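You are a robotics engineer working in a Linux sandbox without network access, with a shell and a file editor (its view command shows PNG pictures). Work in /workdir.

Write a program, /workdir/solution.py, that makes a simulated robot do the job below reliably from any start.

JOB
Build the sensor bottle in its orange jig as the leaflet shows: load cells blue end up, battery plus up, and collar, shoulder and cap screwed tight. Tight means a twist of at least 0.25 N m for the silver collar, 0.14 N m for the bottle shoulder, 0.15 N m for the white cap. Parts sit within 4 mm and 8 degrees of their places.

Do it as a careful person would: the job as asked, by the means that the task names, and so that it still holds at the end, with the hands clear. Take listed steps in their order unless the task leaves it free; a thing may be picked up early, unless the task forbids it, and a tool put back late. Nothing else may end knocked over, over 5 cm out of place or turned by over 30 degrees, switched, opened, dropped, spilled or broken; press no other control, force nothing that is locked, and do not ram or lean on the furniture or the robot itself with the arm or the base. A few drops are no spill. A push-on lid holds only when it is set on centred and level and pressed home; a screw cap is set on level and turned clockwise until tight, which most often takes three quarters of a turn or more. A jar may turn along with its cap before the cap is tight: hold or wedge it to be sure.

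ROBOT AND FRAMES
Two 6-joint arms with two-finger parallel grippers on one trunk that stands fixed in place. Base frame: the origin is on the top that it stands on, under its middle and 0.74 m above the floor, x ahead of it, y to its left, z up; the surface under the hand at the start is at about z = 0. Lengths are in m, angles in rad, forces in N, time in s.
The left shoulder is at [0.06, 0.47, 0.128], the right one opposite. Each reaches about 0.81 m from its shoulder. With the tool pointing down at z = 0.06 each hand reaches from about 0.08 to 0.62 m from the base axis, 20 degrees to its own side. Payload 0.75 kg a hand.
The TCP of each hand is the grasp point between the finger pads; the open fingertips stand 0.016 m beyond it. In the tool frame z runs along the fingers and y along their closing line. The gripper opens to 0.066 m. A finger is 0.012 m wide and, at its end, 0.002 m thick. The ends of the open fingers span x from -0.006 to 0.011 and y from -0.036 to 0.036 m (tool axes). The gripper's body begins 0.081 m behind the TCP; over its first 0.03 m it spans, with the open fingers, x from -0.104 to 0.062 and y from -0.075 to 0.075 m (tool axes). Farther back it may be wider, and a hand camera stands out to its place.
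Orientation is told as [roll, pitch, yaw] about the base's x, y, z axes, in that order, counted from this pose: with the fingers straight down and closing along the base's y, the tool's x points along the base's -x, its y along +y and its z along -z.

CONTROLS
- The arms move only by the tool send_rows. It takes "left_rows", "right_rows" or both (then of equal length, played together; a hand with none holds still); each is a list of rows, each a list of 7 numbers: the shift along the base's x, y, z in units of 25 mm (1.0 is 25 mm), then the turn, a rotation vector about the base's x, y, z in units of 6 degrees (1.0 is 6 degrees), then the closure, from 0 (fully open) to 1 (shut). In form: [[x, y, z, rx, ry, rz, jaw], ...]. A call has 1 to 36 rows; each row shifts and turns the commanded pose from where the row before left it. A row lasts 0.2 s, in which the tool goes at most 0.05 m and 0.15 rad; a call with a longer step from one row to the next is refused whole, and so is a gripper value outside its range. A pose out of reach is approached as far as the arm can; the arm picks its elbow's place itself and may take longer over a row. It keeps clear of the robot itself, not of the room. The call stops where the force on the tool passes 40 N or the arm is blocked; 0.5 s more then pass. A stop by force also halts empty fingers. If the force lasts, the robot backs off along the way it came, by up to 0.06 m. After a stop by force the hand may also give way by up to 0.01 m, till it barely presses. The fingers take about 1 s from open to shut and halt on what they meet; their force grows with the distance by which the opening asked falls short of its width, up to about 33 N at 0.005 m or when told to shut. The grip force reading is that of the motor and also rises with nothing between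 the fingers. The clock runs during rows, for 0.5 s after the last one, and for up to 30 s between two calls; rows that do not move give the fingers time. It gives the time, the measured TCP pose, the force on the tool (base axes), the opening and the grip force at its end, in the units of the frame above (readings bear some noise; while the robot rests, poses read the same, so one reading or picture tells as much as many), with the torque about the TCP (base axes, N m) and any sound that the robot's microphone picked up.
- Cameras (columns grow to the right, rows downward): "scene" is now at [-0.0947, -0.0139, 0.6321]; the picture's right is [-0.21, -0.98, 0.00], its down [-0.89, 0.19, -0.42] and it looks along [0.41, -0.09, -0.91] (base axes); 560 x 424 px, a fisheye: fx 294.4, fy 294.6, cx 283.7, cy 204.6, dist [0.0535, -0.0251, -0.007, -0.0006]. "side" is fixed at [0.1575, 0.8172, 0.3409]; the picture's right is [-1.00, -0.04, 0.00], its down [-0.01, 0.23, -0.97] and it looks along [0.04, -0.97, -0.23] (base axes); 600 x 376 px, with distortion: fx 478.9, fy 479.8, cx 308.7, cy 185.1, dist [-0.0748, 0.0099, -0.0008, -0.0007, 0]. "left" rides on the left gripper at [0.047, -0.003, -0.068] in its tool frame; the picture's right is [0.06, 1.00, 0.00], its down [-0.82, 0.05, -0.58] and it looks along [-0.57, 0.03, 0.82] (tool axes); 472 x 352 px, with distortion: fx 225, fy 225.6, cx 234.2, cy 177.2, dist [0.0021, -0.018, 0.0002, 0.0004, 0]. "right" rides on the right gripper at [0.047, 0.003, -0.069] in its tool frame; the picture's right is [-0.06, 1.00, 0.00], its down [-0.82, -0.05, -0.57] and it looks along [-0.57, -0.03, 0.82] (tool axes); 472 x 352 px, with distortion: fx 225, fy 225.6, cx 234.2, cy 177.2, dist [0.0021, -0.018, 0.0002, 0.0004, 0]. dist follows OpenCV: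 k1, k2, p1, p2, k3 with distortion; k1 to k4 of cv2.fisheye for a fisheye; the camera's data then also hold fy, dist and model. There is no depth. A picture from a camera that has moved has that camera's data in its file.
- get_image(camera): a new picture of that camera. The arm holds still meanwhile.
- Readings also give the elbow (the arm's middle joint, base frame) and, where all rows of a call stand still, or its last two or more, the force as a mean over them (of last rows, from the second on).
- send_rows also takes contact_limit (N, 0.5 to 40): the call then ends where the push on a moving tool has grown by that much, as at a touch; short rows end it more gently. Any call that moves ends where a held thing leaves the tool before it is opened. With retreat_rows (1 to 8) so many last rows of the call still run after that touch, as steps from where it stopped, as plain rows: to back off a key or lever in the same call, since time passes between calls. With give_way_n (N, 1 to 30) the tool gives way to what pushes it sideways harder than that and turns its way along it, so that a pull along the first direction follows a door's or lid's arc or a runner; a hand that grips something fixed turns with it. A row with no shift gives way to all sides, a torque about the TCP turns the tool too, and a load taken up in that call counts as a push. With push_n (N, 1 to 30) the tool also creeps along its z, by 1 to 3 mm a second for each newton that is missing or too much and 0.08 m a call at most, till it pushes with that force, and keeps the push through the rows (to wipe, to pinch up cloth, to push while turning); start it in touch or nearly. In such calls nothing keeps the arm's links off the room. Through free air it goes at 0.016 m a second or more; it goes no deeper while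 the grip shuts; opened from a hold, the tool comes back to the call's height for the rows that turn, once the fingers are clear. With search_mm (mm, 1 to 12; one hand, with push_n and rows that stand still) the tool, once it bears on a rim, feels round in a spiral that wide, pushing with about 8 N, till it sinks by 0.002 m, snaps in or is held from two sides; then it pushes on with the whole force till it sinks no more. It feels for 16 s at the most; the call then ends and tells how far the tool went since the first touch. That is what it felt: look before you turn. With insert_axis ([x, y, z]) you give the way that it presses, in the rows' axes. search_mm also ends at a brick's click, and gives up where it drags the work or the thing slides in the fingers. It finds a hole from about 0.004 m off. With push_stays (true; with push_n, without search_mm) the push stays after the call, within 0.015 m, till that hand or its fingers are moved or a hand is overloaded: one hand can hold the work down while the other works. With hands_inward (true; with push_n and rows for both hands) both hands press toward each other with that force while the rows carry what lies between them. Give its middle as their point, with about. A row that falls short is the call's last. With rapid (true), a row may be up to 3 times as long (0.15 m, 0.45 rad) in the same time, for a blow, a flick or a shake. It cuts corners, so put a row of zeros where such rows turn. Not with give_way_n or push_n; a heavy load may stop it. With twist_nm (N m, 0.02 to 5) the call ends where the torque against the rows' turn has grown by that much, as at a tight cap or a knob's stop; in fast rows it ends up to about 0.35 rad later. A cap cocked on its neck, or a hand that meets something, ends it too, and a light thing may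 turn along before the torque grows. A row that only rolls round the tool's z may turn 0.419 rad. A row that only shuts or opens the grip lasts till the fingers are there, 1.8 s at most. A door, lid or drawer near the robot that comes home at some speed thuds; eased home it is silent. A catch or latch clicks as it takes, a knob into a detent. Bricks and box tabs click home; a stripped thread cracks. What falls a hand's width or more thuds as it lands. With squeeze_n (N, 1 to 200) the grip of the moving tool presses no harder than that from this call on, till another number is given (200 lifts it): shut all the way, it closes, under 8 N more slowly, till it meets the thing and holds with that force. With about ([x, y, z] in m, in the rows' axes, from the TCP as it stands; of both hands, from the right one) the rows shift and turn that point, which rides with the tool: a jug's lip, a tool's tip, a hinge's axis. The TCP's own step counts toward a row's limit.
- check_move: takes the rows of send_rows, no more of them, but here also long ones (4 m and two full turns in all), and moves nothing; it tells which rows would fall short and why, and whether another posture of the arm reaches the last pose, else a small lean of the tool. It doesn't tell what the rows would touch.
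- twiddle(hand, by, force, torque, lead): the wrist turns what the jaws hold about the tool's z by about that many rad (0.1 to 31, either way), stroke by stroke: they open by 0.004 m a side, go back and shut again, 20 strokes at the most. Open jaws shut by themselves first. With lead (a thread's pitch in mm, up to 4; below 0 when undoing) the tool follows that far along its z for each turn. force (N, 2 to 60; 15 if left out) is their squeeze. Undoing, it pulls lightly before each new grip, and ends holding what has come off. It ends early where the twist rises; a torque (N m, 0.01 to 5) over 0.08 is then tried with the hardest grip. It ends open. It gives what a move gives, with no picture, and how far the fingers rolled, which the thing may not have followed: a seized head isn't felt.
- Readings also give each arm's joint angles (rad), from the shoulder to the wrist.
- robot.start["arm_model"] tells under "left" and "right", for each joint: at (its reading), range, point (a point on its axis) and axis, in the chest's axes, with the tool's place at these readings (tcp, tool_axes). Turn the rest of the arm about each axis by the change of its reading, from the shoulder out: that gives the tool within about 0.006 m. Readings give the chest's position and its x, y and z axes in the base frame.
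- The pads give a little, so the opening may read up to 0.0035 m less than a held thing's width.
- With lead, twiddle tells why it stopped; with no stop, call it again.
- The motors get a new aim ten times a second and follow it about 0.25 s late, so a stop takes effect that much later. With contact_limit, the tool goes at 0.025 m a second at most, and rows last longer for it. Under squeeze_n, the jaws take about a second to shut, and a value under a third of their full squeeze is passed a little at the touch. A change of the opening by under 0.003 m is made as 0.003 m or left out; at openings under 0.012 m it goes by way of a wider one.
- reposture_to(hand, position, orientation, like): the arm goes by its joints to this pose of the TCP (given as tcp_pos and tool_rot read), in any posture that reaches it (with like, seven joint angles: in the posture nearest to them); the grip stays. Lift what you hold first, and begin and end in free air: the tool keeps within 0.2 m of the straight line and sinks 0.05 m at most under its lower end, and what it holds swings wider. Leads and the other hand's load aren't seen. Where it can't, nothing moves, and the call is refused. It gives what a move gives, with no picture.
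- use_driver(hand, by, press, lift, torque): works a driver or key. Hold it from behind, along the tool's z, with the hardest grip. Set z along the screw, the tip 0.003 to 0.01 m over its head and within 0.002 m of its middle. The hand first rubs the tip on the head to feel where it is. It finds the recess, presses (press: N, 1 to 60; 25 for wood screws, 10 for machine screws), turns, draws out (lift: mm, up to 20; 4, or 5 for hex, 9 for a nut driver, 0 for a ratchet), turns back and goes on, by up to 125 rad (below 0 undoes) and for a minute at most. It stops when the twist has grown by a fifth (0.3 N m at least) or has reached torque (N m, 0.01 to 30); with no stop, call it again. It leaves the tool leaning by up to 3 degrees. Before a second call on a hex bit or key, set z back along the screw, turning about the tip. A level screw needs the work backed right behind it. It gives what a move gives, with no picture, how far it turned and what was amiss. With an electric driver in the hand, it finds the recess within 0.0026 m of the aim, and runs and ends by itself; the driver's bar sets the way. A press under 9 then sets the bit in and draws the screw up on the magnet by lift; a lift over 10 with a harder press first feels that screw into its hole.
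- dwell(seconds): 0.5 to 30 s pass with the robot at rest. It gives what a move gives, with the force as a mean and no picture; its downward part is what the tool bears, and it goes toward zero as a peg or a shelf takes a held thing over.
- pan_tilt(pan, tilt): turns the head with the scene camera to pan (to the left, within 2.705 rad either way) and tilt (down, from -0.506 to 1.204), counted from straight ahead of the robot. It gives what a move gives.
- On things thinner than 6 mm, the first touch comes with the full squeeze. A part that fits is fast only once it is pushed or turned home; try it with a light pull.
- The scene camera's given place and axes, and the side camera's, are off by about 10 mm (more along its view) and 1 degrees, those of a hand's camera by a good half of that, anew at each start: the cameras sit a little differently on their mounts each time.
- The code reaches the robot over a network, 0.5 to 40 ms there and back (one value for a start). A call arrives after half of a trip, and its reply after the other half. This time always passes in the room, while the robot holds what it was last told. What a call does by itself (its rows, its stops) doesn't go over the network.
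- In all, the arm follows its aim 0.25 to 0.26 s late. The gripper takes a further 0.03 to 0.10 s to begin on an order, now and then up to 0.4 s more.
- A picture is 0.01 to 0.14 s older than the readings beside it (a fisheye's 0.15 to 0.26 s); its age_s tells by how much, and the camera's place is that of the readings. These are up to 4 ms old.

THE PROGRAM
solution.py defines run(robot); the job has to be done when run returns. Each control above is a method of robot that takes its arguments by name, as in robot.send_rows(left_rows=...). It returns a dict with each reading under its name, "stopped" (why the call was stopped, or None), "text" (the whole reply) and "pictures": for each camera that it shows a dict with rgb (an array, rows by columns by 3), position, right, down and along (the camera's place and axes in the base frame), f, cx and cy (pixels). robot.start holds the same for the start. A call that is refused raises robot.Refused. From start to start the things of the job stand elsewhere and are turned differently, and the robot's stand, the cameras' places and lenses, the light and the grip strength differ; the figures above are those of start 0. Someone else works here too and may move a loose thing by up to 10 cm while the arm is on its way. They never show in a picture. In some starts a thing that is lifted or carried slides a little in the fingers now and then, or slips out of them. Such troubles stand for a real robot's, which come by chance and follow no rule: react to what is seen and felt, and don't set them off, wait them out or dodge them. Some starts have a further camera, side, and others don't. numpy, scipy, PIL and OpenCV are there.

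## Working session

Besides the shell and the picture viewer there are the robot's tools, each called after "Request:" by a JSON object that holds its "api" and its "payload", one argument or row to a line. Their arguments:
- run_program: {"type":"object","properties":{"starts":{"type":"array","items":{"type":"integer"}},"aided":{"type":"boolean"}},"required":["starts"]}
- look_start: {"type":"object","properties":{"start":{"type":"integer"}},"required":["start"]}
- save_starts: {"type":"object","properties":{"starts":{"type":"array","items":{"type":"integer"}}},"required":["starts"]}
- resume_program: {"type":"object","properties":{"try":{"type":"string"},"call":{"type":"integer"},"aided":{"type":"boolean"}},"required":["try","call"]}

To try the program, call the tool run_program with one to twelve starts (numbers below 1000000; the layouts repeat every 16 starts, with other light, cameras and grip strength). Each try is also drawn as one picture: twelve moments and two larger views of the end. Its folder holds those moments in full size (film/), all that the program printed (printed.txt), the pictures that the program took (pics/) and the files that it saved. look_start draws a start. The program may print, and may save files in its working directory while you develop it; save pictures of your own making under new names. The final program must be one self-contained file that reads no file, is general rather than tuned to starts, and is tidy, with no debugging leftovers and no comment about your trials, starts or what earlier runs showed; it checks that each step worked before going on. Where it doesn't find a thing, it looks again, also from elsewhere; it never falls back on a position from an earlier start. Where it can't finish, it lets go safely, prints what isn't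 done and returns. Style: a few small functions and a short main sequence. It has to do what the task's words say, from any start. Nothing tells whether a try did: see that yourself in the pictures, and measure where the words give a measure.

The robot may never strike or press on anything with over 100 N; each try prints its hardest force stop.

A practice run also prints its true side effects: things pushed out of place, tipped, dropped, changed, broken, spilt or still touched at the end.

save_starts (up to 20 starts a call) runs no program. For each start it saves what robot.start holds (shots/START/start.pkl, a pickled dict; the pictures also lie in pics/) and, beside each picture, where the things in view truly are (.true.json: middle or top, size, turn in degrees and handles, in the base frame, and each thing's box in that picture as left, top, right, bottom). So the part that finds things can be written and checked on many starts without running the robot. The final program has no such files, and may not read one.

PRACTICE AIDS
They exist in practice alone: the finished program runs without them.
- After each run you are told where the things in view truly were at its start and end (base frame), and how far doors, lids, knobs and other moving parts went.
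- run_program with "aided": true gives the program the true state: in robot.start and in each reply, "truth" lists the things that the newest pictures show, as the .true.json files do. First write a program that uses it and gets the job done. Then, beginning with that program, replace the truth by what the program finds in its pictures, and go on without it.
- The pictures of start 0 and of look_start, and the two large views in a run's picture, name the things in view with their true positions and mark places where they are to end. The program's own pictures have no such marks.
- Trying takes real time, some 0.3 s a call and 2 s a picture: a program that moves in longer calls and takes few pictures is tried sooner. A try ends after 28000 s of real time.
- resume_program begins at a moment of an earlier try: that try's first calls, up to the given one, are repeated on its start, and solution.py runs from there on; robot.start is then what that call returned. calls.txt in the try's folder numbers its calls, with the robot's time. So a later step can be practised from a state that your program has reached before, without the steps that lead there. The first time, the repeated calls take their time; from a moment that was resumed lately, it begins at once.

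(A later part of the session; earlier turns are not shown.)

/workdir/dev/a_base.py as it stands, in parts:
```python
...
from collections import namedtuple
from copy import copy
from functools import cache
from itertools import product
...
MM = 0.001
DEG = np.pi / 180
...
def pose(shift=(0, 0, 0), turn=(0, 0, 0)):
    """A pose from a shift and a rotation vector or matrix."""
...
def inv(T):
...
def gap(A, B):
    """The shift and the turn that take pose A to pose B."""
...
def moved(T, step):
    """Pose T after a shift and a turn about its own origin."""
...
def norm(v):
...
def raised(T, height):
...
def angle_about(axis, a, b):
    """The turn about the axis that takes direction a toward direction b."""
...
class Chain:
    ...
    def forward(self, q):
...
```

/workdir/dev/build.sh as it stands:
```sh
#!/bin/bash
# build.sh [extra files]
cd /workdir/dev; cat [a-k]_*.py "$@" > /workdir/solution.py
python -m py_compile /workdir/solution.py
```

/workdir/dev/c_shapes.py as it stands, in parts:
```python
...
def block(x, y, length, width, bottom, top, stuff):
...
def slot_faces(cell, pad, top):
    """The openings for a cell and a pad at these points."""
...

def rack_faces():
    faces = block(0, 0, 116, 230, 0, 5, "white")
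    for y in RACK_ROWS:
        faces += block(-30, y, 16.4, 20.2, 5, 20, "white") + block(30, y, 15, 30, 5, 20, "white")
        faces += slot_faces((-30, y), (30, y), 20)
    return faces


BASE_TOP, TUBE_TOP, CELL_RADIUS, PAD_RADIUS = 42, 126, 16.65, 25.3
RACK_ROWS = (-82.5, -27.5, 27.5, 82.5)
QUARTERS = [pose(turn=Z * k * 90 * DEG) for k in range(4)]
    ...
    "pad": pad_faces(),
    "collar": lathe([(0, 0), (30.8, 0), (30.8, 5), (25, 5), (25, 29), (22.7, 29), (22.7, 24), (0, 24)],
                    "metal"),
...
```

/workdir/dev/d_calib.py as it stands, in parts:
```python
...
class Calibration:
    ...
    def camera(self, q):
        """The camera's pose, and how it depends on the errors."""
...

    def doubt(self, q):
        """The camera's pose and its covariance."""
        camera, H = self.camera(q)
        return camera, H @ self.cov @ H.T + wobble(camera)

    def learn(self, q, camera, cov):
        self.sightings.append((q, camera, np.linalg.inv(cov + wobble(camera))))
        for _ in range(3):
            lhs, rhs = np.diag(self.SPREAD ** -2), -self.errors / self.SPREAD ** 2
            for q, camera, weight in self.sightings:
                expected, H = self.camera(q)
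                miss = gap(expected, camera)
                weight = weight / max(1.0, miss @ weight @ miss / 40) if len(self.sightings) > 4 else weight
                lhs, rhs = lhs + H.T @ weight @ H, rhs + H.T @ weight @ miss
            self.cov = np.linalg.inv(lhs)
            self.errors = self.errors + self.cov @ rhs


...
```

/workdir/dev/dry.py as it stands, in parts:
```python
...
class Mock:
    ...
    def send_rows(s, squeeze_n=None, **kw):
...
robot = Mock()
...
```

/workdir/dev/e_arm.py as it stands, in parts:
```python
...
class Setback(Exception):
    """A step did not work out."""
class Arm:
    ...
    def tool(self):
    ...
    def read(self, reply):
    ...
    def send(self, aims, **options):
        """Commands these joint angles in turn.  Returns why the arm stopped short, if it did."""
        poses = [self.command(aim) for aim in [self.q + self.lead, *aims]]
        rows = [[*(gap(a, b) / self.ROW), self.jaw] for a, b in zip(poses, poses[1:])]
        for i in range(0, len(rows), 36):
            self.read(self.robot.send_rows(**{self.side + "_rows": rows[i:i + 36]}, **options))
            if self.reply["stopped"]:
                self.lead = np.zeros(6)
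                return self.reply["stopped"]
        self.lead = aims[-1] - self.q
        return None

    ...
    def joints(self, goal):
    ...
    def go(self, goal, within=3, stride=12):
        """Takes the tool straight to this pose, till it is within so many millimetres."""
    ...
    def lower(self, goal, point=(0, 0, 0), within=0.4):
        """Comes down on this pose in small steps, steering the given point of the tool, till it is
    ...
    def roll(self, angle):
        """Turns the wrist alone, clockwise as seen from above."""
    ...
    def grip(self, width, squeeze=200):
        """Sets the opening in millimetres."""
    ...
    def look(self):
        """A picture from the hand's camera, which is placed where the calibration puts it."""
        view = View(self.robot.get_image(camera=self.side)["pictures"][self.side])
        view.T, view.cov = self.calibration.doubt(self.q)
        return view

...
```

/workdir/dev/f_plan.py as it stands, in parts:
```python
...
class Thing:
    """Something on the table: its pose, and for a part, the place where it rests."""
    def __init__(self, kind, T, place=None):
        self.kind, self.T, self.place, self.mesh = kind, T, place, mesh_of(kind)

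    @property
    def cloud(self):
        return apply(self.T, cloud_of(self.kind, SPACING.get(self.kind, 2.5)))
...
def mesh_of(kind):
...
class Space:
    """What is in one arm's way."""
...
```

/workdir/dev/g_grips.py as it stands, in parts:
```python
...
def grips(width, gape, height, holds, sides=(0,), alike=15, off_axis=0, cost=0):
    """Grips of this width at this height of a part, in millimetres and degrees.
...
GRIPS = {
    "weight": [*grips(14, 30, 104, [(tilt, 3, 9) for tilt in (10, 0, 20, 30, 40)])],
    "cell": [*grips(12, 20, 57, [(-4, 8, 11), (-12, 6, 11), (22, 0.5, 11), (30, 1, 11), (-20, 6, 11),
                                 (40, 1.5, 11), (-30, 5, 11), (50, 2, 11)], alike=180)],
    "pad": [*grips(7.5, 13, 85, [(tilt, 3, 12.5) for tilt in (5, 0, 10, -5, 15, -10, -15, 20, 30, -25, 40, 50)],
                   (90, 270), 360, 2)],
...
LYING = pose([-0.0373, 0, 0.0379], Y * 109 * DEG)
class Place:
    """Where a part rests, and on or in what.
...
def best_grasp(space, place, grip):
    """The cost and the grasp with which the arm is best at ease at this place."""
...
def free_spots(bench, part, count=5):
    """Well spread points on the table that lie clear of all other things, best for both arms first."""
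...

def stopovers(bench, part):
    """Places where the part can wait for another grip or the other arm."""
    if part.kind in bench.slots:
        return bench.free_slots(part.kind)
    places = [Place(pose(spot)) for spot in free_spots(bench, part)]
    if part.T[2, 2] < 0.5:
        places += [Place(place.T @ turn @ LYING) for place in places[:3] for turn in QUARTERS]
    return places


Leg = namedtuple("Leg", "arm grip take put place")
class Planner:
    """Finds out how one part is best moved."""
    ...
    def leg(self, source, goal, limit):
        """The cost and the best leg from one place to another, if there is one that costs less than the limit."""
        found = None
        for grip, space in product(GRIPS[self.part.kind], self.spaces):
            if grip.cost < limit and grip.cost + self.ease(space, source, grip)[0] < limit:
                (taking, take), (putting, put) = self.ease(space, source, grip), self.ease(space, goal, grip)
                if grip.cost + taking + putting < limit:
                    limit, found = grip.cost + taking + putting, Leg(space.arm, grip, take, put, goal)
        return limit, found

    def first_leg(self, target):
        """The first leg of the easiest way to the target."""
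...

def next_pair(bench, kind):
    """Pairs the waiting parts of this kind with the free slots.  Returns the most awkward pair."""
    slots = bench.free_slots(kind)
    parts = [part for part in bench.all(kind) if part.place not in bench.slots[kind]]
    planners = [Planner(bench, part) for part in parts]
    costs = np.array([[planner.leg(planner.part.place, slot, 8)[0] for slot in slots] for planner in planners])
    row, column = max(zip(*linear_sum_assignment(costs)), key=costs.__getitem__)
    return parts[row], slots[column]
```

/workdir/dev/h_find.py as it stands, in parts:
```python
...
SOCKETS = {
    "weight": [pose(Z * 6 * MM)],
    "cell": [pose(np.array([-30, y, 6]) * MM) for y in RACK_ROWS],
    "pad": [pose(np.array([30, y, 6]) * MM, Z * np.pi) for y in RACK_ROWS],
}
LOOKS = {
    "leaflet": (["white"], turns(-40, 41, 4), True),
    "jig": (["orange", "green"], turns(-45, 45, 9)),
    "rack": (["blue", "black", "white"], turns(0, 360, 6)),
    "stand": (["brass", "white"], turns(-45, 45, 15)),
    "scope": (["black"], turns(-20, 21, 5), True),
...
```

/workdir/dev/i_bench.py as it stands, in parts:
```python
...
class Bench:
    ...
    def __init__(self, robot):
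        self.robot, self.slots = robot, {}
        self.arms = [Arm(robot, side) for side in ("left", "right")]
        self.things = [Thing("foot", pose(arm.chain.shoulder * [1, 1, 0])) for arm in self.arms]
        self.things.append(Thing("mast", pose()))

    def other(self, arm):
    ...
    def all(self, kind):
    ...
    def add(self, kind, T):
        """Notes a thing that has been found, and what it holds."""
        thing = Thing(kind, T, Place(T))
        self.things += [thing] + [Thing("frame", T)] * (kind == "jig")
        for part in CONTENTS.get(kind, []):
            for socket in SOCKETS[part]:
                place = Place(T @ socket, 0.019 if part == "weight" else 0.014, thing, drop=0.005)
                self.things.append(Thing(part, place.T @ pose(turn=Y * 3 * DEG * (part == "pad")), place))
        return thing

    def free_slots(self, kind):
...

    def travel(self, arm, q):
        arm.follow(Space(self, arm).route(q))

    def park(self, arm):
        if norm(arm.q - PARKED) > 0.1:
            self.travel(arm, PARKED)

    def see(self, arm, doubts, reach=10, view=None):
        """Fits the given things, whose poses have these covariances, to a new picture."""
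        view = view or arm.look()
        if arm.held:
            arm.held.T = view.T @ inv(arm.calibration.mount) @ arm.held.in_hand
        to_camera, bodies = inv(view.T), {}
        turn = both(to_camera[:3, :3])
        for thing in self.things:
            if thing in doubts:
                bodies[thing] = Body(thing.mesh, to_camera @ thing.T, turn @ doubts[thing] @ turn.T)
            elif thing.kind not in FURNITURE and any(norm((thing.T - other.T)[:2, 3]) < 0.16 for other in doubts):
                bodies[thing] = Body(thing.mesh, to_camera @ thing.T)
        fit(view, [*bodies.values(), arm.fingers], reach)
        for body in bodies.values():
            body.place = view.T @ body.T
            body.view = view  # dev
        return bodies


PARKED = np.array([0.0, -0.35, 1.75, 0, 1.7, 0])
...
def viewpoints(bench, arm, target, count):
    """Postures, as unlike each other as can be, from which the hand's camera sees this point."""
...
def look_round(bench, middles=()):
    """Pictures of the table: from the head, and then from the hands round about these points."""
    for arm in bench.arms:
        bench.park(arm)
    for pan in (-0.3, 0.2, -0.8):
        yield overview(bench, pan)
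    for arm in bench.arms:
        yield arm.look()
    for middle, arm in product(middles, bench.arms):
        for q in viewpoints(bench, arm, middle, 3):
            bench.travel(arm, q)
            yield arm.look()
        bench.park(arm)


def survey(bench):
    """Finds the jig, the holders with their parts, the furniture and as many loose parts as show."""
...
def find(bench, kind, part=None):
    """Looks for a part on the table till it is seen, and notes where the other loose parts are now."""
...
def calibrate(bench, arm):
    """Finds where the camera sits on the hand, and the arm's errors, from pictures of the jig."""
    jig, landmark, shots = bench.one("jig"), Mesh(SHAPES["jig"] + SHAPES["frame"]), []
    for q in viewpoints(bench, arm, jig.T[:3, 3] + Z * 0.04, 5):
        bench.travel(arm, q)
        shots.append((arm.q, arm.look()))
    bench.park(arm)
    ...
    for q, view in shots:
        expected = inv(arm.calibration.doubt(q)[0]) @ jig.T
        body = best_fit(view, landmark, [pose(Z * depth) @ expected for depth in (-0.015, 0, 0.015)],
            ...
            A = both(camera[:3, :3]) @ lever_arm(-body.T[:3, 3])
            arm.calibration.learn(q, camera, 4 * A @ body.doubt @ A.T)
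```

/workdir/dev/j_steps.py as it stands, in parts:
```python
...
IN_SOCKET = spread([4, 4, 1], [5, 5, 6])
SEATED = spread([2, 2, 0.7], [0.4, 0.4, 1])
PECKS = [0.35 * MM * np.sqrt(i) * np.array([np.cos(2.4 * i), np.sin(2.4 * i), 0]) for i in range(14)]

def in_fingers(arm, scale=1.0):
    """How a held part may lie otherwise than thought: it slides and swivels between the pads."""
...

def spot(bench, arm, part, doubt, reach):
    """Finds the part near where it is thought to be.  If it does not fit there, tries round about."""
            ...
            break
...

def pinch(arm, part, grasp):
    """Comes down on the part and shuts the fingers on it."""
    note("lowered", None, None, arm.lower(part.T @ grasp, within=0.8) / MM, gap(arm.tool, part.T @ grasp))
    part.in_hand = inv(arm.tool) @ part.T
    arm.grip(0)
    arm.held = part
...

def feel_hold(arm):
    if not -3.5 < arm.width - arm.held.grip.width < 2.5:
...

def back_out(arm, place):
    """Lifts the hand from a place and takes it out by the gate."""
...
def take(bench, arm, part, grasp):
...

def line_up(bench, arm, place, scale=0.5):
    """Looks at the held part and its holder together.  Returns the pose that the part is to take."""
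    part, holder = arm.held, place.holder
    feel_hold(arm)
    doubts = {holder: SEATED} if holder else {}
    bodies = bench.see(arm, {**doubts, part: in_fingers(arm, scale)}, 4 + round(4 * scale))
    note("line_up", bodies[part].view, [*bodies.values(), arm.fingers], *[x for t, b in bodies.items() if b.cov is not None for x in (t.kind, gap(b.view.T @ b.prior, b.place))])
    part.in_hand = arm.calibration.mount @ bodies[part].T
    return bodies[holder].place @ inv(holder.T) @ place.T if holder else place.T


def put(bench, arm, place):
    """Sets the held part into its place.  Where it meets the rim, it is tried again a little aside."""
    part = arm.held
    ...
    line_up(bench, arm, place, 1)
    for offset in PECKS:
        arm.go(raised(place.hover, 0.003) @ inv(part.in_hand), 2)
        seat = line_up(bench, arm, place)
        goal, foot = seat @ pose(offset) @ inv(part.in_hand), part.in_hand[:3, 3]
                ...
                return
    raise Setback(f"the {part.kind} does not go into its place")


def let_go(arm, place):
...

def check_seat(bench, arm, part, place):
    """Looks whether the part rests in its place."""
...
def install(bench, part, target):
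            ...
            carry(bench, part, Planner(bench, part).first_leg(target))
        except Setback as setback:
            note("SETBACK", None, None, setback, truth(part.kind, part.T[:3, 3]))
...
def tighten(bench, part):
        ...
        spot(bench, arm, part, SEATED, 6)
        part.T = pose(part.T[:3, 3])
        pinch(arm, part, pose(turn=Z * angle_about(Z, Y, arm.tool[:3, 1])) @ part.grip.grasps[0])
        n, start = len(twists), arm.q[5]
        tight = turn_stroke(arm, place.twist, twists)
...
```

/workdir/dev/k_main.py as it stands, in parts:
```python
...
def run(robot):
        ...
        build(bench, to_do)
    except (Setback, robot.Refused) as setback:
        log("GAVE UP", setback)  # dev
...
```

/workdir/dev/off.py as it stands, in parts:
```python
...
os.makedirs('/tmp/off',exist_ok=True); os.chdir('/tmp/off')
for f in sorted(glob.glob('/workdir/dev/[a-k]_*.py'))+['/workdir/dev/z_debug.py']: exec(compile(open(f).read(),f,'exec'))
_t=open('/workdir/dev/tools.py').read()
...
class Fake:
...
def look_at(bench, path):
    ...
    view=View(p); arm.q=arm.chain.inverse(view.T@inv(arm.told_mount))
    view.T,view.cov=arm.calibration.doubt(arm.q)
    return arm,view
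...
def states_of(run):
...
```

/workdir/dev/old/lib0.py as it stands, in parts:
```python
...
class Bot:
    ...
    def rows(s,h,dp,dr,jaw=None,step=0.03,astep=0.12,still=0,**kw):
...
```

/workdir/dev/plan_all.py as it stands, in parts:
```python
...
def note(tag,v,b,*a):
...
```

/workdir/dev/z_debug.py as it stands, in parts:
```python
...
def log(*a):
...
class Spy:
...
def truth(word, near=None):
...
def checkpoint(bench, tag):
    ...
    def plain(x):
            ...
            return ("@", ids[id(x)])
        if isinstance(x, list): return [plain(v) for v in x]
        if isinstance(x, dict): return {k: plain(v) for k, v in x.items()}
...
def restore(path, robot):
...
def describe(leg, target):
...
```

```bash
cd /workdir/dev && python - <<'E'
def sub(f, old, new, count=1):
    s=open(f).read(); assert s.count(old)>=1,(f,old); open(f,'w').write(s.replace(old,new))
def between(f, a, b, new):
    s=open(f).read(); i=s.index(a); j=s.index(b,i) if b else len(s); open(f,'w').write(s[:i]+new+s[j:])
between('c_shapes.py','def rack_faces','BASE_TOP, TUBE_TOP,','''def rack_faces():
    faces = block(0, 0, 115.7, 229.5, 0, 6, "white")
    for y in RACK_ROWS:
        faces += block(-30, y, 16.8, 20.8, 6, 18.3, "white") + block(28.3, y, 18.5, 30.8, 6, 18.3, "white")
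        faces += slot_faces((-30, y), (28.3, y), 18.3)
    return faces


''')
sub('h_find.py','[30, y, 6]','[28.3, y, 6]')
sub('e_arm.py','''        view.T, view.cov = self.calibration.doubt(self.q)
''','''        view.T = self.tool @ self.calibration.mount
        if self.held:
            self.held.T = self.tool @ self.held.in_hand
''')
sub('f_plan.py','''        self.kind, self.T, self.place, self.mesh = kind, T, place, mesh_of(kind)
''','''        self.kind, self.T, self.place, self.mesh = kind, T, place, mesh_of(kind)
        self.grip = self.grasp = self.in_hand = None
        self.last_places, self.mishaps, self.twists, self.turns = [place], [], [], 0
''')
between('i_bench.py','        self.robot, self.slots = robot, {}','        self.arms =','''        self.robot, self.slots, self.sockets = robot, {}, {kind: [] for kind in SOCKETS}
''')
between('i_bench.py','                place = Place(T @ socket','    def travel','''                place = Place(T @ socket, 0.019 if part == "weight" else 0.013, thing, drop=0.003)
                self.sockets[part].append(place)
                self.things.append(Thing(part, place.T @ pose(turn=Y * 3 * DEG * (part == "pad")), place))
        return thing

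    def free(self, places):
        return [place for place in places if all(thing.place is not place for thing in self.things)]

''')
sub('i_bench.py','''        if arm.held:
            arm.held.T = view.T @ inv(arm.calibration.mount) @ arm.held.in_hand
''','')
sub('i_bench.py','expected = inv(arm.calibration.doubt(q)[0]) @ jig.T','expected = inv(arm.calibration.camera(q)[0]) @ jig.T')
sub('i_bench.py','''            arm.calibration.learn(q, camera, 4 * A @ body.doubt @ A.T)
''','''            arm.calibration.learn(q, camera, 4 * A @ body.doubt @ A.T)
    if len(arm.calibration.sightings) < 3:
        raise Setback(f"the {arm.side} camera does not show the jig")
''')
between('d_calib.py','    def doubt(self, q):','    def learn','')
sub('off.py','view.T,view.cov=arm.calibration.doubt(arm.q)','view.T=arm.calibration.camera(arm.q)[0]')
sub('k_main.py','bench.free_slots(kind)','bench.free(bench.slots[kind])')
between('g_grips.py','def stopovers','Leg = ','''def table_places(bench, part):
    places = [Place(pose(spot)) for spot in free_spots(bench, part)]
    if part.T[2, 2] < 0.5:
        places += [Place(place.T @ turn @ LYING) for place in places[:3] for turn in QUARTERS]
    return places


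def stopovers(bench, part):
    """Places where the part can wait for another grip or the other arm."""
    if part.kind in bench.slots:
        return bench.free(bench.sockets[part.kind] + bench.slots[part.kind])
    return table_places(bench, part)


''')
between('g_grips.py','        for grip, space in product(GRIPS','        return limit, found','''        for grip, space in product(GRIPS[self.part.kind], self.spaces):
            cost = grip.cost + 0.5 * self.part.mishaps.count((space.arm, grip))
            if cost < limit and cost + self.ease(space, source, grip)[0] < limit:
                (taking, take), (putting, put) = self.ease(space, source, grip), self.ease(space, goal, grip)
                if cost + taking + putting < limit:
                    limit, found = cost + taking + putting, Leg(space.arm, grip, take, put, goal)
''')
between('g_grips.py','def next_pair',None,'''def next_pair(bench, kind):
    """Pairs the waiting parts of this kind with the free slots.

    Returns the most awkward pair, but those that need a stopover last, when sockets have come free.
    """
    slots, detour = bench.free(bench.slots[kind]), 3
    parts = [part for part in bench.all(kind) if part.place not in bench.slots[kind]]
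    planners = [Planner(bench, part) for part in parts]
    costs = np.array([[planner.leg(planner.part.place, slot, detour)[0] for slot in slots] for planner in planners])
    row, column = max(zip(*linear_sum_assignment(costs)), key=lambda pair: (costs[pair] < detour, costs[pair]))
    return parts[row], slots[column]
''')
between('g_grips.py','    "pad": [','    "collar"','''    "pad": [*grips(7.5, 13, 85, [(tilt, 3, 12.5) for tilt in (5, 0, 10, -5, 15, -10, -15, 20)], (90, 270), 360, 2),
            *grips(7.5, 13, 85, [(tilt, 3, 12.5) for tilt in (30, -25)], (90, 270), 360, 2, cost=1.5)],
''')

between('j_steps.py','def spot','def pinch','''def spot(bench, arm, part, doubt, reach, needed=0.45):
    """Finds the part near where it is thought to be.  If it does not fit there, tries round about."""
    view, thought, best = arm.look(), part.T, None
    rng = np.random.default_rng(0)
    for step in [np.zeros(6), *rng.multivariate_normal(np.zeros(6), doubt * (reach / 12) ** 2, reach)]:
        part.T = moved(thought, step)
        body = bench.see(arm, view, {part: doubt}, reach)[part]
        best = max(best or body, body, key=lambda body: body.match * body.count)
        if best.match > 0.8:
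            break
    part.T = view.T @ best.T
    body = bench.see(arm, view, {part: doubt}, 4)[part]
    note("spot", view, [body, arm.fingers], part.kind, gap(thought, view.T @ body.T))
    part.T = view.T @ body.T if body.match > needed else thought
    return body.match > needed


''')
between('i_bench.py','    def see(','        to_camera, bodies','''    def see(self, arm, view, doubts, reach):
        """Fits the given things, whose poses have these covariances, to a picture from this arm."""
''')
between('i_bench.py','        for body in bodies.values():\n            body.place','        return bodies','')
between('j_steps.py','def feel_hold','def back_out','''def holds(arm):
    return arm.held is not None and -3.5 < arm.width - arm.held.grip.width < 2.5


def feel_hold(arm):
    if not holds(arm):
        raise Setback(f"the fingers do not hold the {arm.held.kind}")


''')
between('j_steps.py','def line_up','def put','''def line_up(bench, arm, place, scale=0.5):
    """Looks at the held part and its holder together.  Returns the pose that the part is to take."""
    part, holder, view = arm.held, place.holder, arm.look()
    feel_hold(arm)
    doubts = {holder: SEATED} if holder else {}
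    bodies = bench.see(arm, view, {**doubts, part: in_fingers(arm, scale)}, 4 + round(4 * scale))
    note("line_up", view, [*bodies.values(), arm.fingers], *[x for t, b in bodies.items() if b.cov is not None for x in (t.kind, gap(view.T @ b.prior, view.T @ b.T))])
    slid = bodies[part].match < 0.5 and spot(bench, arm, part, in_fingers(arm, 2), 20, 0.7)
    part.in_hand = inv(arm.tool) @ (part.T if slid else view.T @ bodies[part].T)
    return view.T @ bodies[holder].T @ inv(holder.T) @ place.T if holder else place.T


''')
sub('j_steps.py','for i in range(14)]','for i in range(10)]')
between('j_steps.py','def check_seat',None,'''def near(A, B):
    miss = gap(A, B)
    return norm(miss[:3]) < 5 * MM and norm(miss[3:5]) < 10 * DEG


def check_seat(bench, arm, part, T):
    """Looks whether the part has this pose."""
    part.T = T
    seated = spot(bench, arm, part, IN_SOCKET, 6) and near(T, part.T)
    note("PLACED", None, None, part.kind, gap(T, part.T), truth(part.kind, T[:3, 3] + Z * 0.03), truth("frame"))
    part.T = T
    if not seated:
        raise Setback(f"the {part.kind} is not seen in its place")


def deliver(bench, arm, place, grasp):
    """Puts the held part into this place, which the hand is to meet with this grasp."""
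    part = arm.held
    part.in_hand, part.grasp = part.in_hand @ part.grasp @ inv(grasp), grasp
    part.last_places = [place, part.last_places[-1]]
    put(bench, arm, place)
    let_go(arm, place)
    part.T = place.T
    if place.holder:
        check_seat(bench, arm, part, place.T)
    part.place = place


def carry(bench, part, leg):
    part.grip, part.grasp, part.last_places = leg.grip, leg.take, [part.place]
    take(bench, leg.arm, part, leg.take)
    deliver(bench, leg.arm, leg.place, leg.put)


# ---------------------------------------------------------------- screwing

def turn_stroke(arm, needed):
    """Turns the held part clockwise as far as the wrist goes.  Returns whether it has become tight.

    The median of all its twist readings is the friction of wrist and thread.
    """
    part, extra = arm.held, [0, 0]
    while arm.spin * (arm.q[5] + arm.lead[5]) < 2.75:
        before = arm.q[5]
        arm.roll(3 * DEG if len(extra) < 4 or extra[-1] > 0.05 else 10 * DEG)
        feel_hold(arm)
        part.turns += arm.spin * (arm.q[5] - before) / (2 * np.pi)
        part.twists.append(arm.twist)
        extra.append(arm.twist - np.median([0.12] * 5 + part.twists))
        if min(extra[-2:]) > needed + 0.07 or extra[-1] > needed + 0.2:
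            return True
    return False


def tighten(bench, part):
    """Screws the part down stroke by stroke, each with a fresh and centred grip."""
    place, part.grip, tight = part.place, GRIPS[part.kind][0], False
    eases = {space.arm: best_grasp(space, place, part.grip) for space in Planner(bench, part).spaces}
    arm = min(eases, key=lambda arm: eases[arm][0] + 0.3 * bench.parked(arm))
    bench.park(bench.other(arm))
    arm.grip(part.grip.gape)
    while not tight:
        if part.turns > place.turns + 3:
            raise Setback(f"the {part.kind} does not get tight")
        q = arm.joints(raised(part.T, 0.02) @ part.grip.grasps[0])
        bench.travel(arm, np.r_[q[:5], -2.7 * arm.spin])
        spot(bench, arm, part, SEATED, 6)
        pinch(arm, part, pose(turn=Z * angle_about(Z, Y, arm.tool[:3, 1])) @ part.grip.grasps[0], pose(part.T[:3, 3]))
        n = len(part.twists)  # dev
        tight = turn_stroke(arm, place.twist)
        note("stroke", None, None, part.kind, np.round(np.array(part.twists[n:]) * 100).astype(int), part.T[:3, 3] / MM, arm.tool[:3, 3] / MM)
        let_go(arm, Place(part.T, 0))
        part.T = raised(place.T, -place.sink * min(part.turns / place.turns, 1))
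    note("TIGHT", None, None, part.kind, "turns", part.turns, truth(part.kind), truth("frame"))
    if part.turns < 0.7 * place.turns:
        raise Setback(f"the {part.kind} jams on its thread")
    check_seat(bench, arm, part, part.T)


# ---------------------------------------------------------------- setbacks

def set_aside(bench, arm, places):
    """Puts the held part into the one of these places that is easiest to reach."""
    eases = {place: best_grasp(Space(bench, arm), place, arm.held.grip) for place in places}
    place = min(eases, key=lambda place: eases[place][0])
    if eases[place][1] is None:
        raise Setback(f"there is no place to put the {arm.held.kind} down")
    deliver(bench, arm, place, eases[place][1])


def free_hand(bench, arm, places):
    """Lifts the hand, puts down what it carries, and parks it."""
    part = arm.held
    if part and (part.place or not holds(arm)):
        arm.held = None
        arm.grip(max(part.grip.gape, arm.width + 5))
    if not bench.parked(arm):
        arm.go(raised(arm.tool, 0.025), 4)
        if arm.held:
            set_aside(bench, arm, places(bench, part))
        bench.park(arm)


def look_in(bench, part, place):
    """Looks from several sides whether the part is in or on this place."""
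    part.T = place.T
    for arm in bench.arms:
        for q in viewpoints(bench, arm, place.hover[:3, 3], 2):
            bench.travel(arm, q)
            if spot(bench, arm, part, IN_SOCKET, 10, 0.6):
                part.place = place if near(place.T, part.T) else Place(part.T, place.depth, place.holder)
                part.T = part.place.T
                return True
        bench.park(arm)
    return False


def recover(bench, part):
    """Frees the hands after a setback, and finds out where the part is now."""
    for arm in bench.arms:
        part.mishaps += [(arm, part.grip)] * (not bench.parked(arm))
        free_hand(bench, arm, stopovers)
    if part.turns or any(look_in(bench, part, place) for place in part.last_places if place.holder):
        return
    if part.kind not in LOOKS:
        raise Setback(f"the {part.kind} is lost")
    find(bench, part.kind, part)


def install(bench, part, target):
    """Brings the part to its place and fastens it, by as many legs and tries as it takes."""
    setback = None
    for _ in range(8):
        try:
            if setback:
                recover(bench, part)
                setback = None
            if part.place is not target:
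                carry(bench, part, Planner(bench, part).first_leg(target))
            if part.place is target:
                return tighten(bench, part) if target.twist else None
        except Setback as error:
            note("SETBACK", None, None, error, truth(part.kind, part.T[:3, 3]))
            setback = error
    raise setback or Setback(f"the {part.kind} does not get to its place")
''')
between('j_steps.py','def pinch','    part.in_hand = inv(arm.tool) @ part.T','''def pinch(arm, part, grasp):
    """Comes down on the part and shuts the fingers on it."""
    left = arm.lower(part.T @ grasp, within=0.8)
    note("lowered", None, None, left / MM, gap(arm.tool, part.T @ grasp))
''')
sub('j_steps.py','    left = arm.lower(part.T @ grasp, within=0.8)\n    note("lowered", None, None, left / MM, ','    arm.lower(part.T @ grasp, within=0.8)\n    note("lowered", None, None, ')
sub('j_steps.py','''        pinch(arm, part, pose(turn=Z * angle_about(Z, Y, arm.tool[:3, 1])) @ part.grip.grasps[0], pose(part.T[:3, 3]))
''','''        part.T = pose(part.T[:3, 3])
        pinch(arm, part, pose(turn=Z * angle_about(Z, Y, arm.tool[:3, 1])) @ part.grip.grasps[0])
''')
sub('i_bench.py','''    def park(self, arm):
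        if norm(arm.q - PARKED) > 0.1:
''','''    def parked(self, arm):
        return norm(arm.q - PARKED) < 0.1

    def park(self, arm):
        if not self.parked(arm):
''')
between('k_main.py','    for arm in bench.arms:\n        bench.park(arm)',None,'''    for arm in bench.arms:
        with suppress(Setback, robot.Refused):
            free_hand(bench, arm, table_places)
''')
sub('a_base.py','from copy import copy\n','from contextlib import suppress\nfrom copy import copy\n')
E
grep -n "\.place\b" i_bench.py h_find.py | head; grep -n "view.cov\|free_slots" *.py | grep -v "^t[0-9]"; cat plan_all.py dry.py
```

```text
i_bench.py:35:        return [place for place in places if all(thing.place is not place for thing in self.things)]
i_bench.py:129:              if thing is not part and thing.kind in LOOSE and thing.place and not thing.place.holder]
i_bench.py:134:                other.T, other.place = T, Place(T)
i_bench.py:138:            part.T, part.place = T, Place(T)
exec(open('/workdir/dev/off.py').read())
class Stub(Fake):
    def __init__(s,n): s.start,L=pickle.load(open(f'/workdir/surveys/{n}.pkl','rb')); s.pic=L[1][0]
    def pan_tilt(s,**k): pass
    def dwell(s,**k): pass
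    def get_image(s,camera): return {'pictures':{'scene':s.pic}}
def note(tag,v,b,*a):
    if tag=='plan': print('  ',*[fmt(x) for x in a[1:]],end='',flush=True)
def surveyed(n):
    bench=Bench(Stub(n))
    for a in bench.arms: a.q=PARKED.copy()
    survey(bench); return bench
def checkpoint(*a): pass
def find(bench,kind,part=None): return part
def install(bench,part,target):
    t0=time.time()
    if sys.argv[1]=='all' or part.kind in sys.argv[1]:
        text=[]
        globals()['note']=lambda tag,v,b,*a: text.append(' '.join(fmt(x) for x in a[1:]))
        try:
            while part.place is not target:
                place=Planner(bench,part).first_leg(target).place; part.place,part.T=place,place.T
        except Setback as e: text.append('FAIL %s'%e)
        if len(text)>1 or 'FAIL' in text[0] or float(text[0].split()[0])>LIM: print('  ',part.kind,' | '.join(text),'%.0fs'%(time.time()-t0),flush=True)
    part.place,part.T=target,raised(target.T,-target.sink)
LIM=2.2
if __name__=='__main__':
  for n in map(int,sys.argv[2:]):
    bench=surveyed(n); print('LAYOUT',n,[k for k in LOOKS if not bench.all(k)])
    build(bench,["weight","cell","pad",*(s[0] for s in STACK)])
"""python dry.py layout  - runs /workdir/solution.py against a crude kinematic mock (no vision)."""
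import sys, os, pickle, json, glob, numpy as np
os.makedirs('/tmp/dry', exist_ok=True); os.chdir('/tmp/dry')
G = {'__name__': 'sol'}; exec(compile(open('/workdir/solution.py').read(), 'solution.py', 'exec'), G); globals().update({k: v for k, v in G.items() if k[:2] != '__'})
n = int(sys.argv[1])
class Mock:
    class Refused(Exception): pass
    def __init__(s):
        s.start, L = pickle.load(open(f'/workdir/surveys/{n}.pkl', 'rb')); s.start['pictures']['scene'] = L[1][0]
        s.r = dict(s.start); s.r['stopped'] = None; s.arm = {k: Arm(s, k) for k in ('left', 'right')}
        s.cmd = {k: a.command(a.q) for k, a in s.arm.items()}; s.turned = 0; s.width = 0
    def send_rows(s, squeeze_n=None, **kw):
        for k, a in s.arm.items():
            rows = kw.get(k + '_rows')
            if not rows: continue
            assert 1 <= len(rows) <= 36
            for row in rows:
                step = np.array(row[:6]) * Arm.ROW
                assert norm(step[:3]) <= 0.05 and norm(step[3:]) <= 0.15, step
                s.cmd[k] = moved(s.cmd[k], step)
                c = a.chain.inverse(s.cmd[k]); aim = c.copy()
                for _ in range(4): aim = c - a.SAG * a.chain.levers(aim)
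                q = np.clip(a.q, aim - a.BAND, aim + a.BAND)
                s.turned = s.turned + abs(q[5] - a.q[5]) if row[6] == 1 and norm(q[:5] - a.q[:5]) < 0.01 else s.turned
                a.q = q
            T = a.chain.forward(a.q)
            s.r[k + '_tcp_pos'] = T[:3, 3]; s.r[k + '_tool_rot'] = Rotation.from_matrix(T[:3, :3] @ TOOL_DOWN).as_euler('xyz')
            s.r[k + '_gripper_width'] = (s.width if row[6] == 1 else 66 * (1 - row[6])) * MM
            s.r[k + '_wrist_torque'] = [0, 0, 0.12 + max(0, s.turned - 7)]
            if s.turned > 7.2 and row[6] < 1: s.turned = 0
        return dict(s.r)
    def get_image(s, camera): return {**s.r, 'truth': s.start['truth']}
    def pan_tilt(s, **kw): return dict(s.r)
    def dwell(s, **kw): return dict(s.r)
robot = Mock()
_fit = G['fit']
def fake_fit(view, bodies, reach=12):
    if view.fisheye: return _fit(view, bodies, reach)
    for b in bodies: b.match, b.count = 1.0, 100
G['fit'] = fake_fit; G['overlay'] = lambda *a: np.zeros((4, 4, 3), np.uint8)
if 'keep' not in sys.argv: G['calibrate'] = lambda bench, arm: None
_pinch = G['pinch']
def pinch(arm, part, grasp):
    robot.width = part.grip.width; _pinch(arm, part, grasp)
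G['pinch'] = pinch
G['run'](robot); print('dry run ended', G.get('DBG', {}).get('calls'))
```

```bash
cd /workdir/dev && cat > ed.py <<'E'
def sub(f, old, new):
    f='/workdir/dev/'+f; s=open(f).read(); assert s.count(old)>=1,(f,old); open(f,'w').write(s.replace(old,new))
def between(f, a, b, new):
    f='/workdir/dev/'+f; s=open(f).read(); i=s.index(a); j=s.index(b,i) if b else len(s); open(f,'w').write(s[:i]+new+s[j:])
E
python - <<'E'
from ed import *
sub('j_steps.py','''        arm.go(raised(arm.tool, 0.025), 4)
        if arm.held:''','''        with suppress(Setback):
            arm.go(raised(arm.tool, 0.025), 4)
        if arm.held:''')
sub('j_steps.py','''    check_seat(bench, arm, part, part.T)
''','')
sub('j_steps.py','''    for offset in PECKS:
        arm.go(raised(place.hover, 0.003) @ inv(part.in_hand), 2)
''','''    for offset in [*PECKS, None]:
        arm.go(raised(place.hover, 0.003) @ inv(part.in_hand), 2)
        if offset is None:
            raise Setback(f"the {part.kind} does not go into its place")
''')
sub('j_steps.py','''                return
    raise Setback(f"the {part.kind} does not go into its place")
''','''                return
''')
sub('e_arm.py','''            self.read(self.robot.send_rows(**{self.side + "_rows": rows[i:i + 36]}, **options))
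''','''            try:
                self.read(self.robot.send_rows(**{self.side + "_rows": rows[i:i + 36]}, **options))
            except self.robot.Refused as refusal:
                raise Setback(f"a move was refused: {refusal}") from refusal
''')
sub('k_main.py','except (Setback, robot.Refused) as setback','except Setback as setback')
sub('k_main.py','suppress(Setback, robot.Refused)','suppress(Setback)')
sub('dry.py',"s.turned - 7)]","s.turned - need)]")
sub('dry.py',"s.turned > 7.2","s.turned > need + 0.2")
sub('dry.py',"            T = a.chain.forward(a.q)\n","            T = a.chain.forward(a.q); need = 19 if s.width == 50 else 12.5\n")
sub('plan_all.py','''    survey(bench); return bench''','''    survey(bench)
    runs=['042_start32','042_start40','041_start6','042_start46','042_start35','041_start3']
    if 'CAL' in os.environ:
        other=restore(states_of(runs[(int(os.environ['CAL'])+n)%6])[0],Fake(0))
        for a,b in zip(bench.arms,other.arms): a.calibration.errors=b.calibration.errors
    return bench''')
sub('z_debug.py','''        if isinstance(x, list): return [plain(v) for v in x]''','''        if isinstance(x, list): return [plain(v) for v in x if not isinstance(v, tuple)]''')
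E
./build.sh z_debug.py && (cd /workdir; (CAL=0 python dev/plan_all.py cell,pad 3 4 8 0 5 10 > /tmp/p1.txt 2>&1 &) ; python dev/dry.py 3 2>&1 | tail -3; grep "plan\|SETBACK\|GAVE\|TIGHT" /tmp/dry/log.txt | cut -c1-90; sleep 100; cat /tmp/p1.txt)
```

```text
dry run ended 1234
   5 plan weight 0.32 right w14 t10 -> direct
  58 plan cell 0.69 right w12 t22 -> direct
  99 plan cell 0.66 left w12 t22 -> direct
 138 plan cell 0.49 right w12 t-4 -> direct
 187 plan cell 2.37 left w12 t-4 -> [273  12] up
 227 plan cell 0.66 right w12 t-4 -> direct
 273 plan pad 2.32 left w8 t20 -> direct
 310 plan pad 2.23 right w8 t30 -> direct
 355 plan pad 1.66 right w8 t15 -> direct
 397 plan pad 1.33 right w8 t5 -> direct
 447 plan collar 0.13 right w50 t0 -> direct
 682 TIGHT collar turns 3.02 [([0.425, -0.053, 0.015], -146.0, 0)] [([0.305, -0.12, 0.066]
 686 plan board 1.06 right w31 t0 -> direct
 728 plan battery 0.35 right w24 t0 -> direct
 771 plan shoulder 4.95 right w62 t-109 -> [ 83 120] lying
 809 plan shoulder 2.38 left w26 t74 -> [140 -40] up
 850 plan shoulder 0.10 right w26 t0 -> direct
1022 TIGHT shoulder turns 2.02 [([0.263, -0.436, 0.025], -138.0, 109)] [([0.305, -0.12, 0.
1026 plan ring 0.94 right w42 t0 -> direct
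1069 plan cap 1.03 right w34 t0 -> direct
1232 TIGHT cap turns 2.03 [([0.272, -0.231, 0.009], 132.0, 0)] [([0.305, -0.12, 0.066], -9
LAYOUT 3 []
   cell 2.37 left w12 t-4 -> [273  12] up | 0.65 right w12 t-4 -> direct 2s
   pad 2.24 right w8 t30 -> direct 1s
   pad 3.04 left w8 t5 -> [332  12] up | 1.40 right w8 t5 -> direct 4s
LAYOUT 4 []
   cell 2.23 right w12 t50 -> direct 1s
   pad 2.68 left w8 t30 -> direct 1s
LAYOUT 8 []
   cell 2.40 left w12 t-4 -> [274  62] up | 0.68 right w12 t22 -> direct 2s
   pad 2.54 left w8 t20 -> direct 1s
LAYOUT 0 []
LAYOUT 5 []
LAYOUT 10 []
   cell FAIL no way to bring the cell to its place 2s
```

```bash
cd /workdir/dev && python - <<'E'
from ed import *
between('g_grips.py','    def first_leg',None,'''    def way(self, target):
        """The cost and the first leg of the easiest way to the target."""
        costs, firsts = {place: np.inf for place in [target, *stopovers(self.bench, self.part)]}, {}
        place, spent = self.part.place, 0
        while place is not target and spent < np.inf:
            for goal in costs:
                before = spent + self.STOPOVER * (goal is not target)
                cost, leg = self.leg(place, goal, min(costs[goal], costs[target]) - before)
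                if leg:
                    costs[goal], firsts[goal] = before + cost, firsts.get(place, leg)
            place = min(costs, key=costs.get)
            spent = costs.pop(place)
        return spent, firsts.get(target)

    def first_leg(self, target):
        cost, leg = self.way(target)
        if leg is None:
            raise Setback(f"there is no way to bring the {self.part.kind} to its place")
        note("plan", None, None, self.part.kind, cost, describe(leg, target))
        return leg


def next_pair(bench, kind):
    """Pairs the waiting parts of this kind with the free slots.  Returns the most awkward pair that has a fair way."""
    slots = bench.free(bench.slots[kind])
    planners = [Planner(bench, part) for part in bench.all(kind) if part.place not in bench.slots[kind]]
    costs = np.array([[planner.leg(planner.part.place, slot, 3)[0] for slot in slots] for planner in planners])
    for row, column in sorted(zip(*linear_sum_assignment(costs)), key=lambda pair: -costs[pair]):
        if planners[row].way(slots[column])[0] < 4:
            break
    return planners[row].part, slots[column]
''')
E
cd /workdir; (CAL=0 python dev/plan_all.py cell,pad 2 3 4 5 8 9 10 12 14 15 0 > /tmp/p1.txt 2>&1 &) ; CAL=3 python dev/plan_all.py cell,pad  2 3 4 5 8 9 10 12 14 15 0 > /tmp/p2.txt 2>&1; sleep 20; cat /tmp/p1.txt /tmp/p2.txt | tr '\n' '#' | sed 's/#LAYOUT/\nL/g; s/ \[\]//g; s/  */ /g'
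```

```text
LAYOUT 2
L 3# cell 2.96 left w12 t22 -> [ 303 -103] up | 0.79 right w12 t-12 -> direct 2s# pad 2.24 right w8 t30 -> direct 1s# pad 3.65 left w8 t5 -> [331 67] up | 2.00 right w8 t15 -> direct 3s
L 4# cell 2.23 right w12 t50 -> direct 1s# pad 2.68 left w8 t30 -> direct 1s
L 5
L 8# cell 3.16 left w12 t22 -> [286 -70] up | 0.89 right w12 t22 -> direct 2s# pad 2.54 left w8 t20 -> direct 1s
L 9
L 10# cell 3.00 left w12 t-4 -> [287 30] up | 0.87 right w12 t22 -> direct 2s
L 12
L 14
L 15
L 0
L 2
L 3# cell 2.97 left w12 t22 -> [ 303 -103] up | 0.80 right w12 t-12 -> direct 2s# pad 2.23 right w8 t30 -> direct 1s# pad 2.22 left w8 t20 -> direct 1s
L 4# cell 3.23 left w12 t22 -> [287 -70] up | 0.89 right w12 t22 -> direct 2s# pad 2.74 left w8 t30 -> direct 1s
L 5# cell 3.02 left w12 t-12 -> [237 -70] up | 0.90 right w12 t22 -> direct 2s
L 8# cell 2.30 right w12 t50 -> direct 1s# pad 2.70 left w8 t30 -> direct 1s
L 9
L 10
L 12
L 14
L 15
L 0#
```

```bash
cd /workdir/dev && python - <<'E'
from ed import *
between('g_grips.py','    "cell": [','    "pad"','''    "cell": [*grips(12, 20, 57, [(-4, 8, 11), (-12, 6, 11), (22, 0.5, 11), (30, 1, 11), (-20, 6, 11)], alike=180),
             *grips(12, 20, 57, [(40, 1.5, 11), (-30, 5, 11)], alike=180, cost=0.8),
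             *grips(12, 20, 57, [(50, 2, 11)], alike=180, cost=2)],
''')
E
./build.sh z_debug.py; cat > sum.sh <<'E'
#!/bin/bash
# sum.sh RUN
for d in /workdir/runs/$1_start*; do
echo "== $(basename $d) pecks $(grep -c PECK $d/log.txt)/$(grep -c ' plan ' $d/log.txt) turns $(grep TIGHT $d/log.txt | awk '{printf "%s ", $5}') fingers $(grep ' fingers' $d/log.txt | awk '{printf "%s ", $NF}')"
grep "SETBACK\|STOPPED\|SOUND\|EXTRA\|GAVE" $d/log.txt | cut -c1-160 | head -${2:-8}
awk '/ plan /{if(n>2)print "   pecks",n,p; n=0; p=$1" "$3" "$5" "$7" "$9$10} /PECK/{n++} END{if(n>2)print "   pecks",n,p}' $d/log.txt
done
E
chmod +x sum.sh
```

```text
(no output)
```

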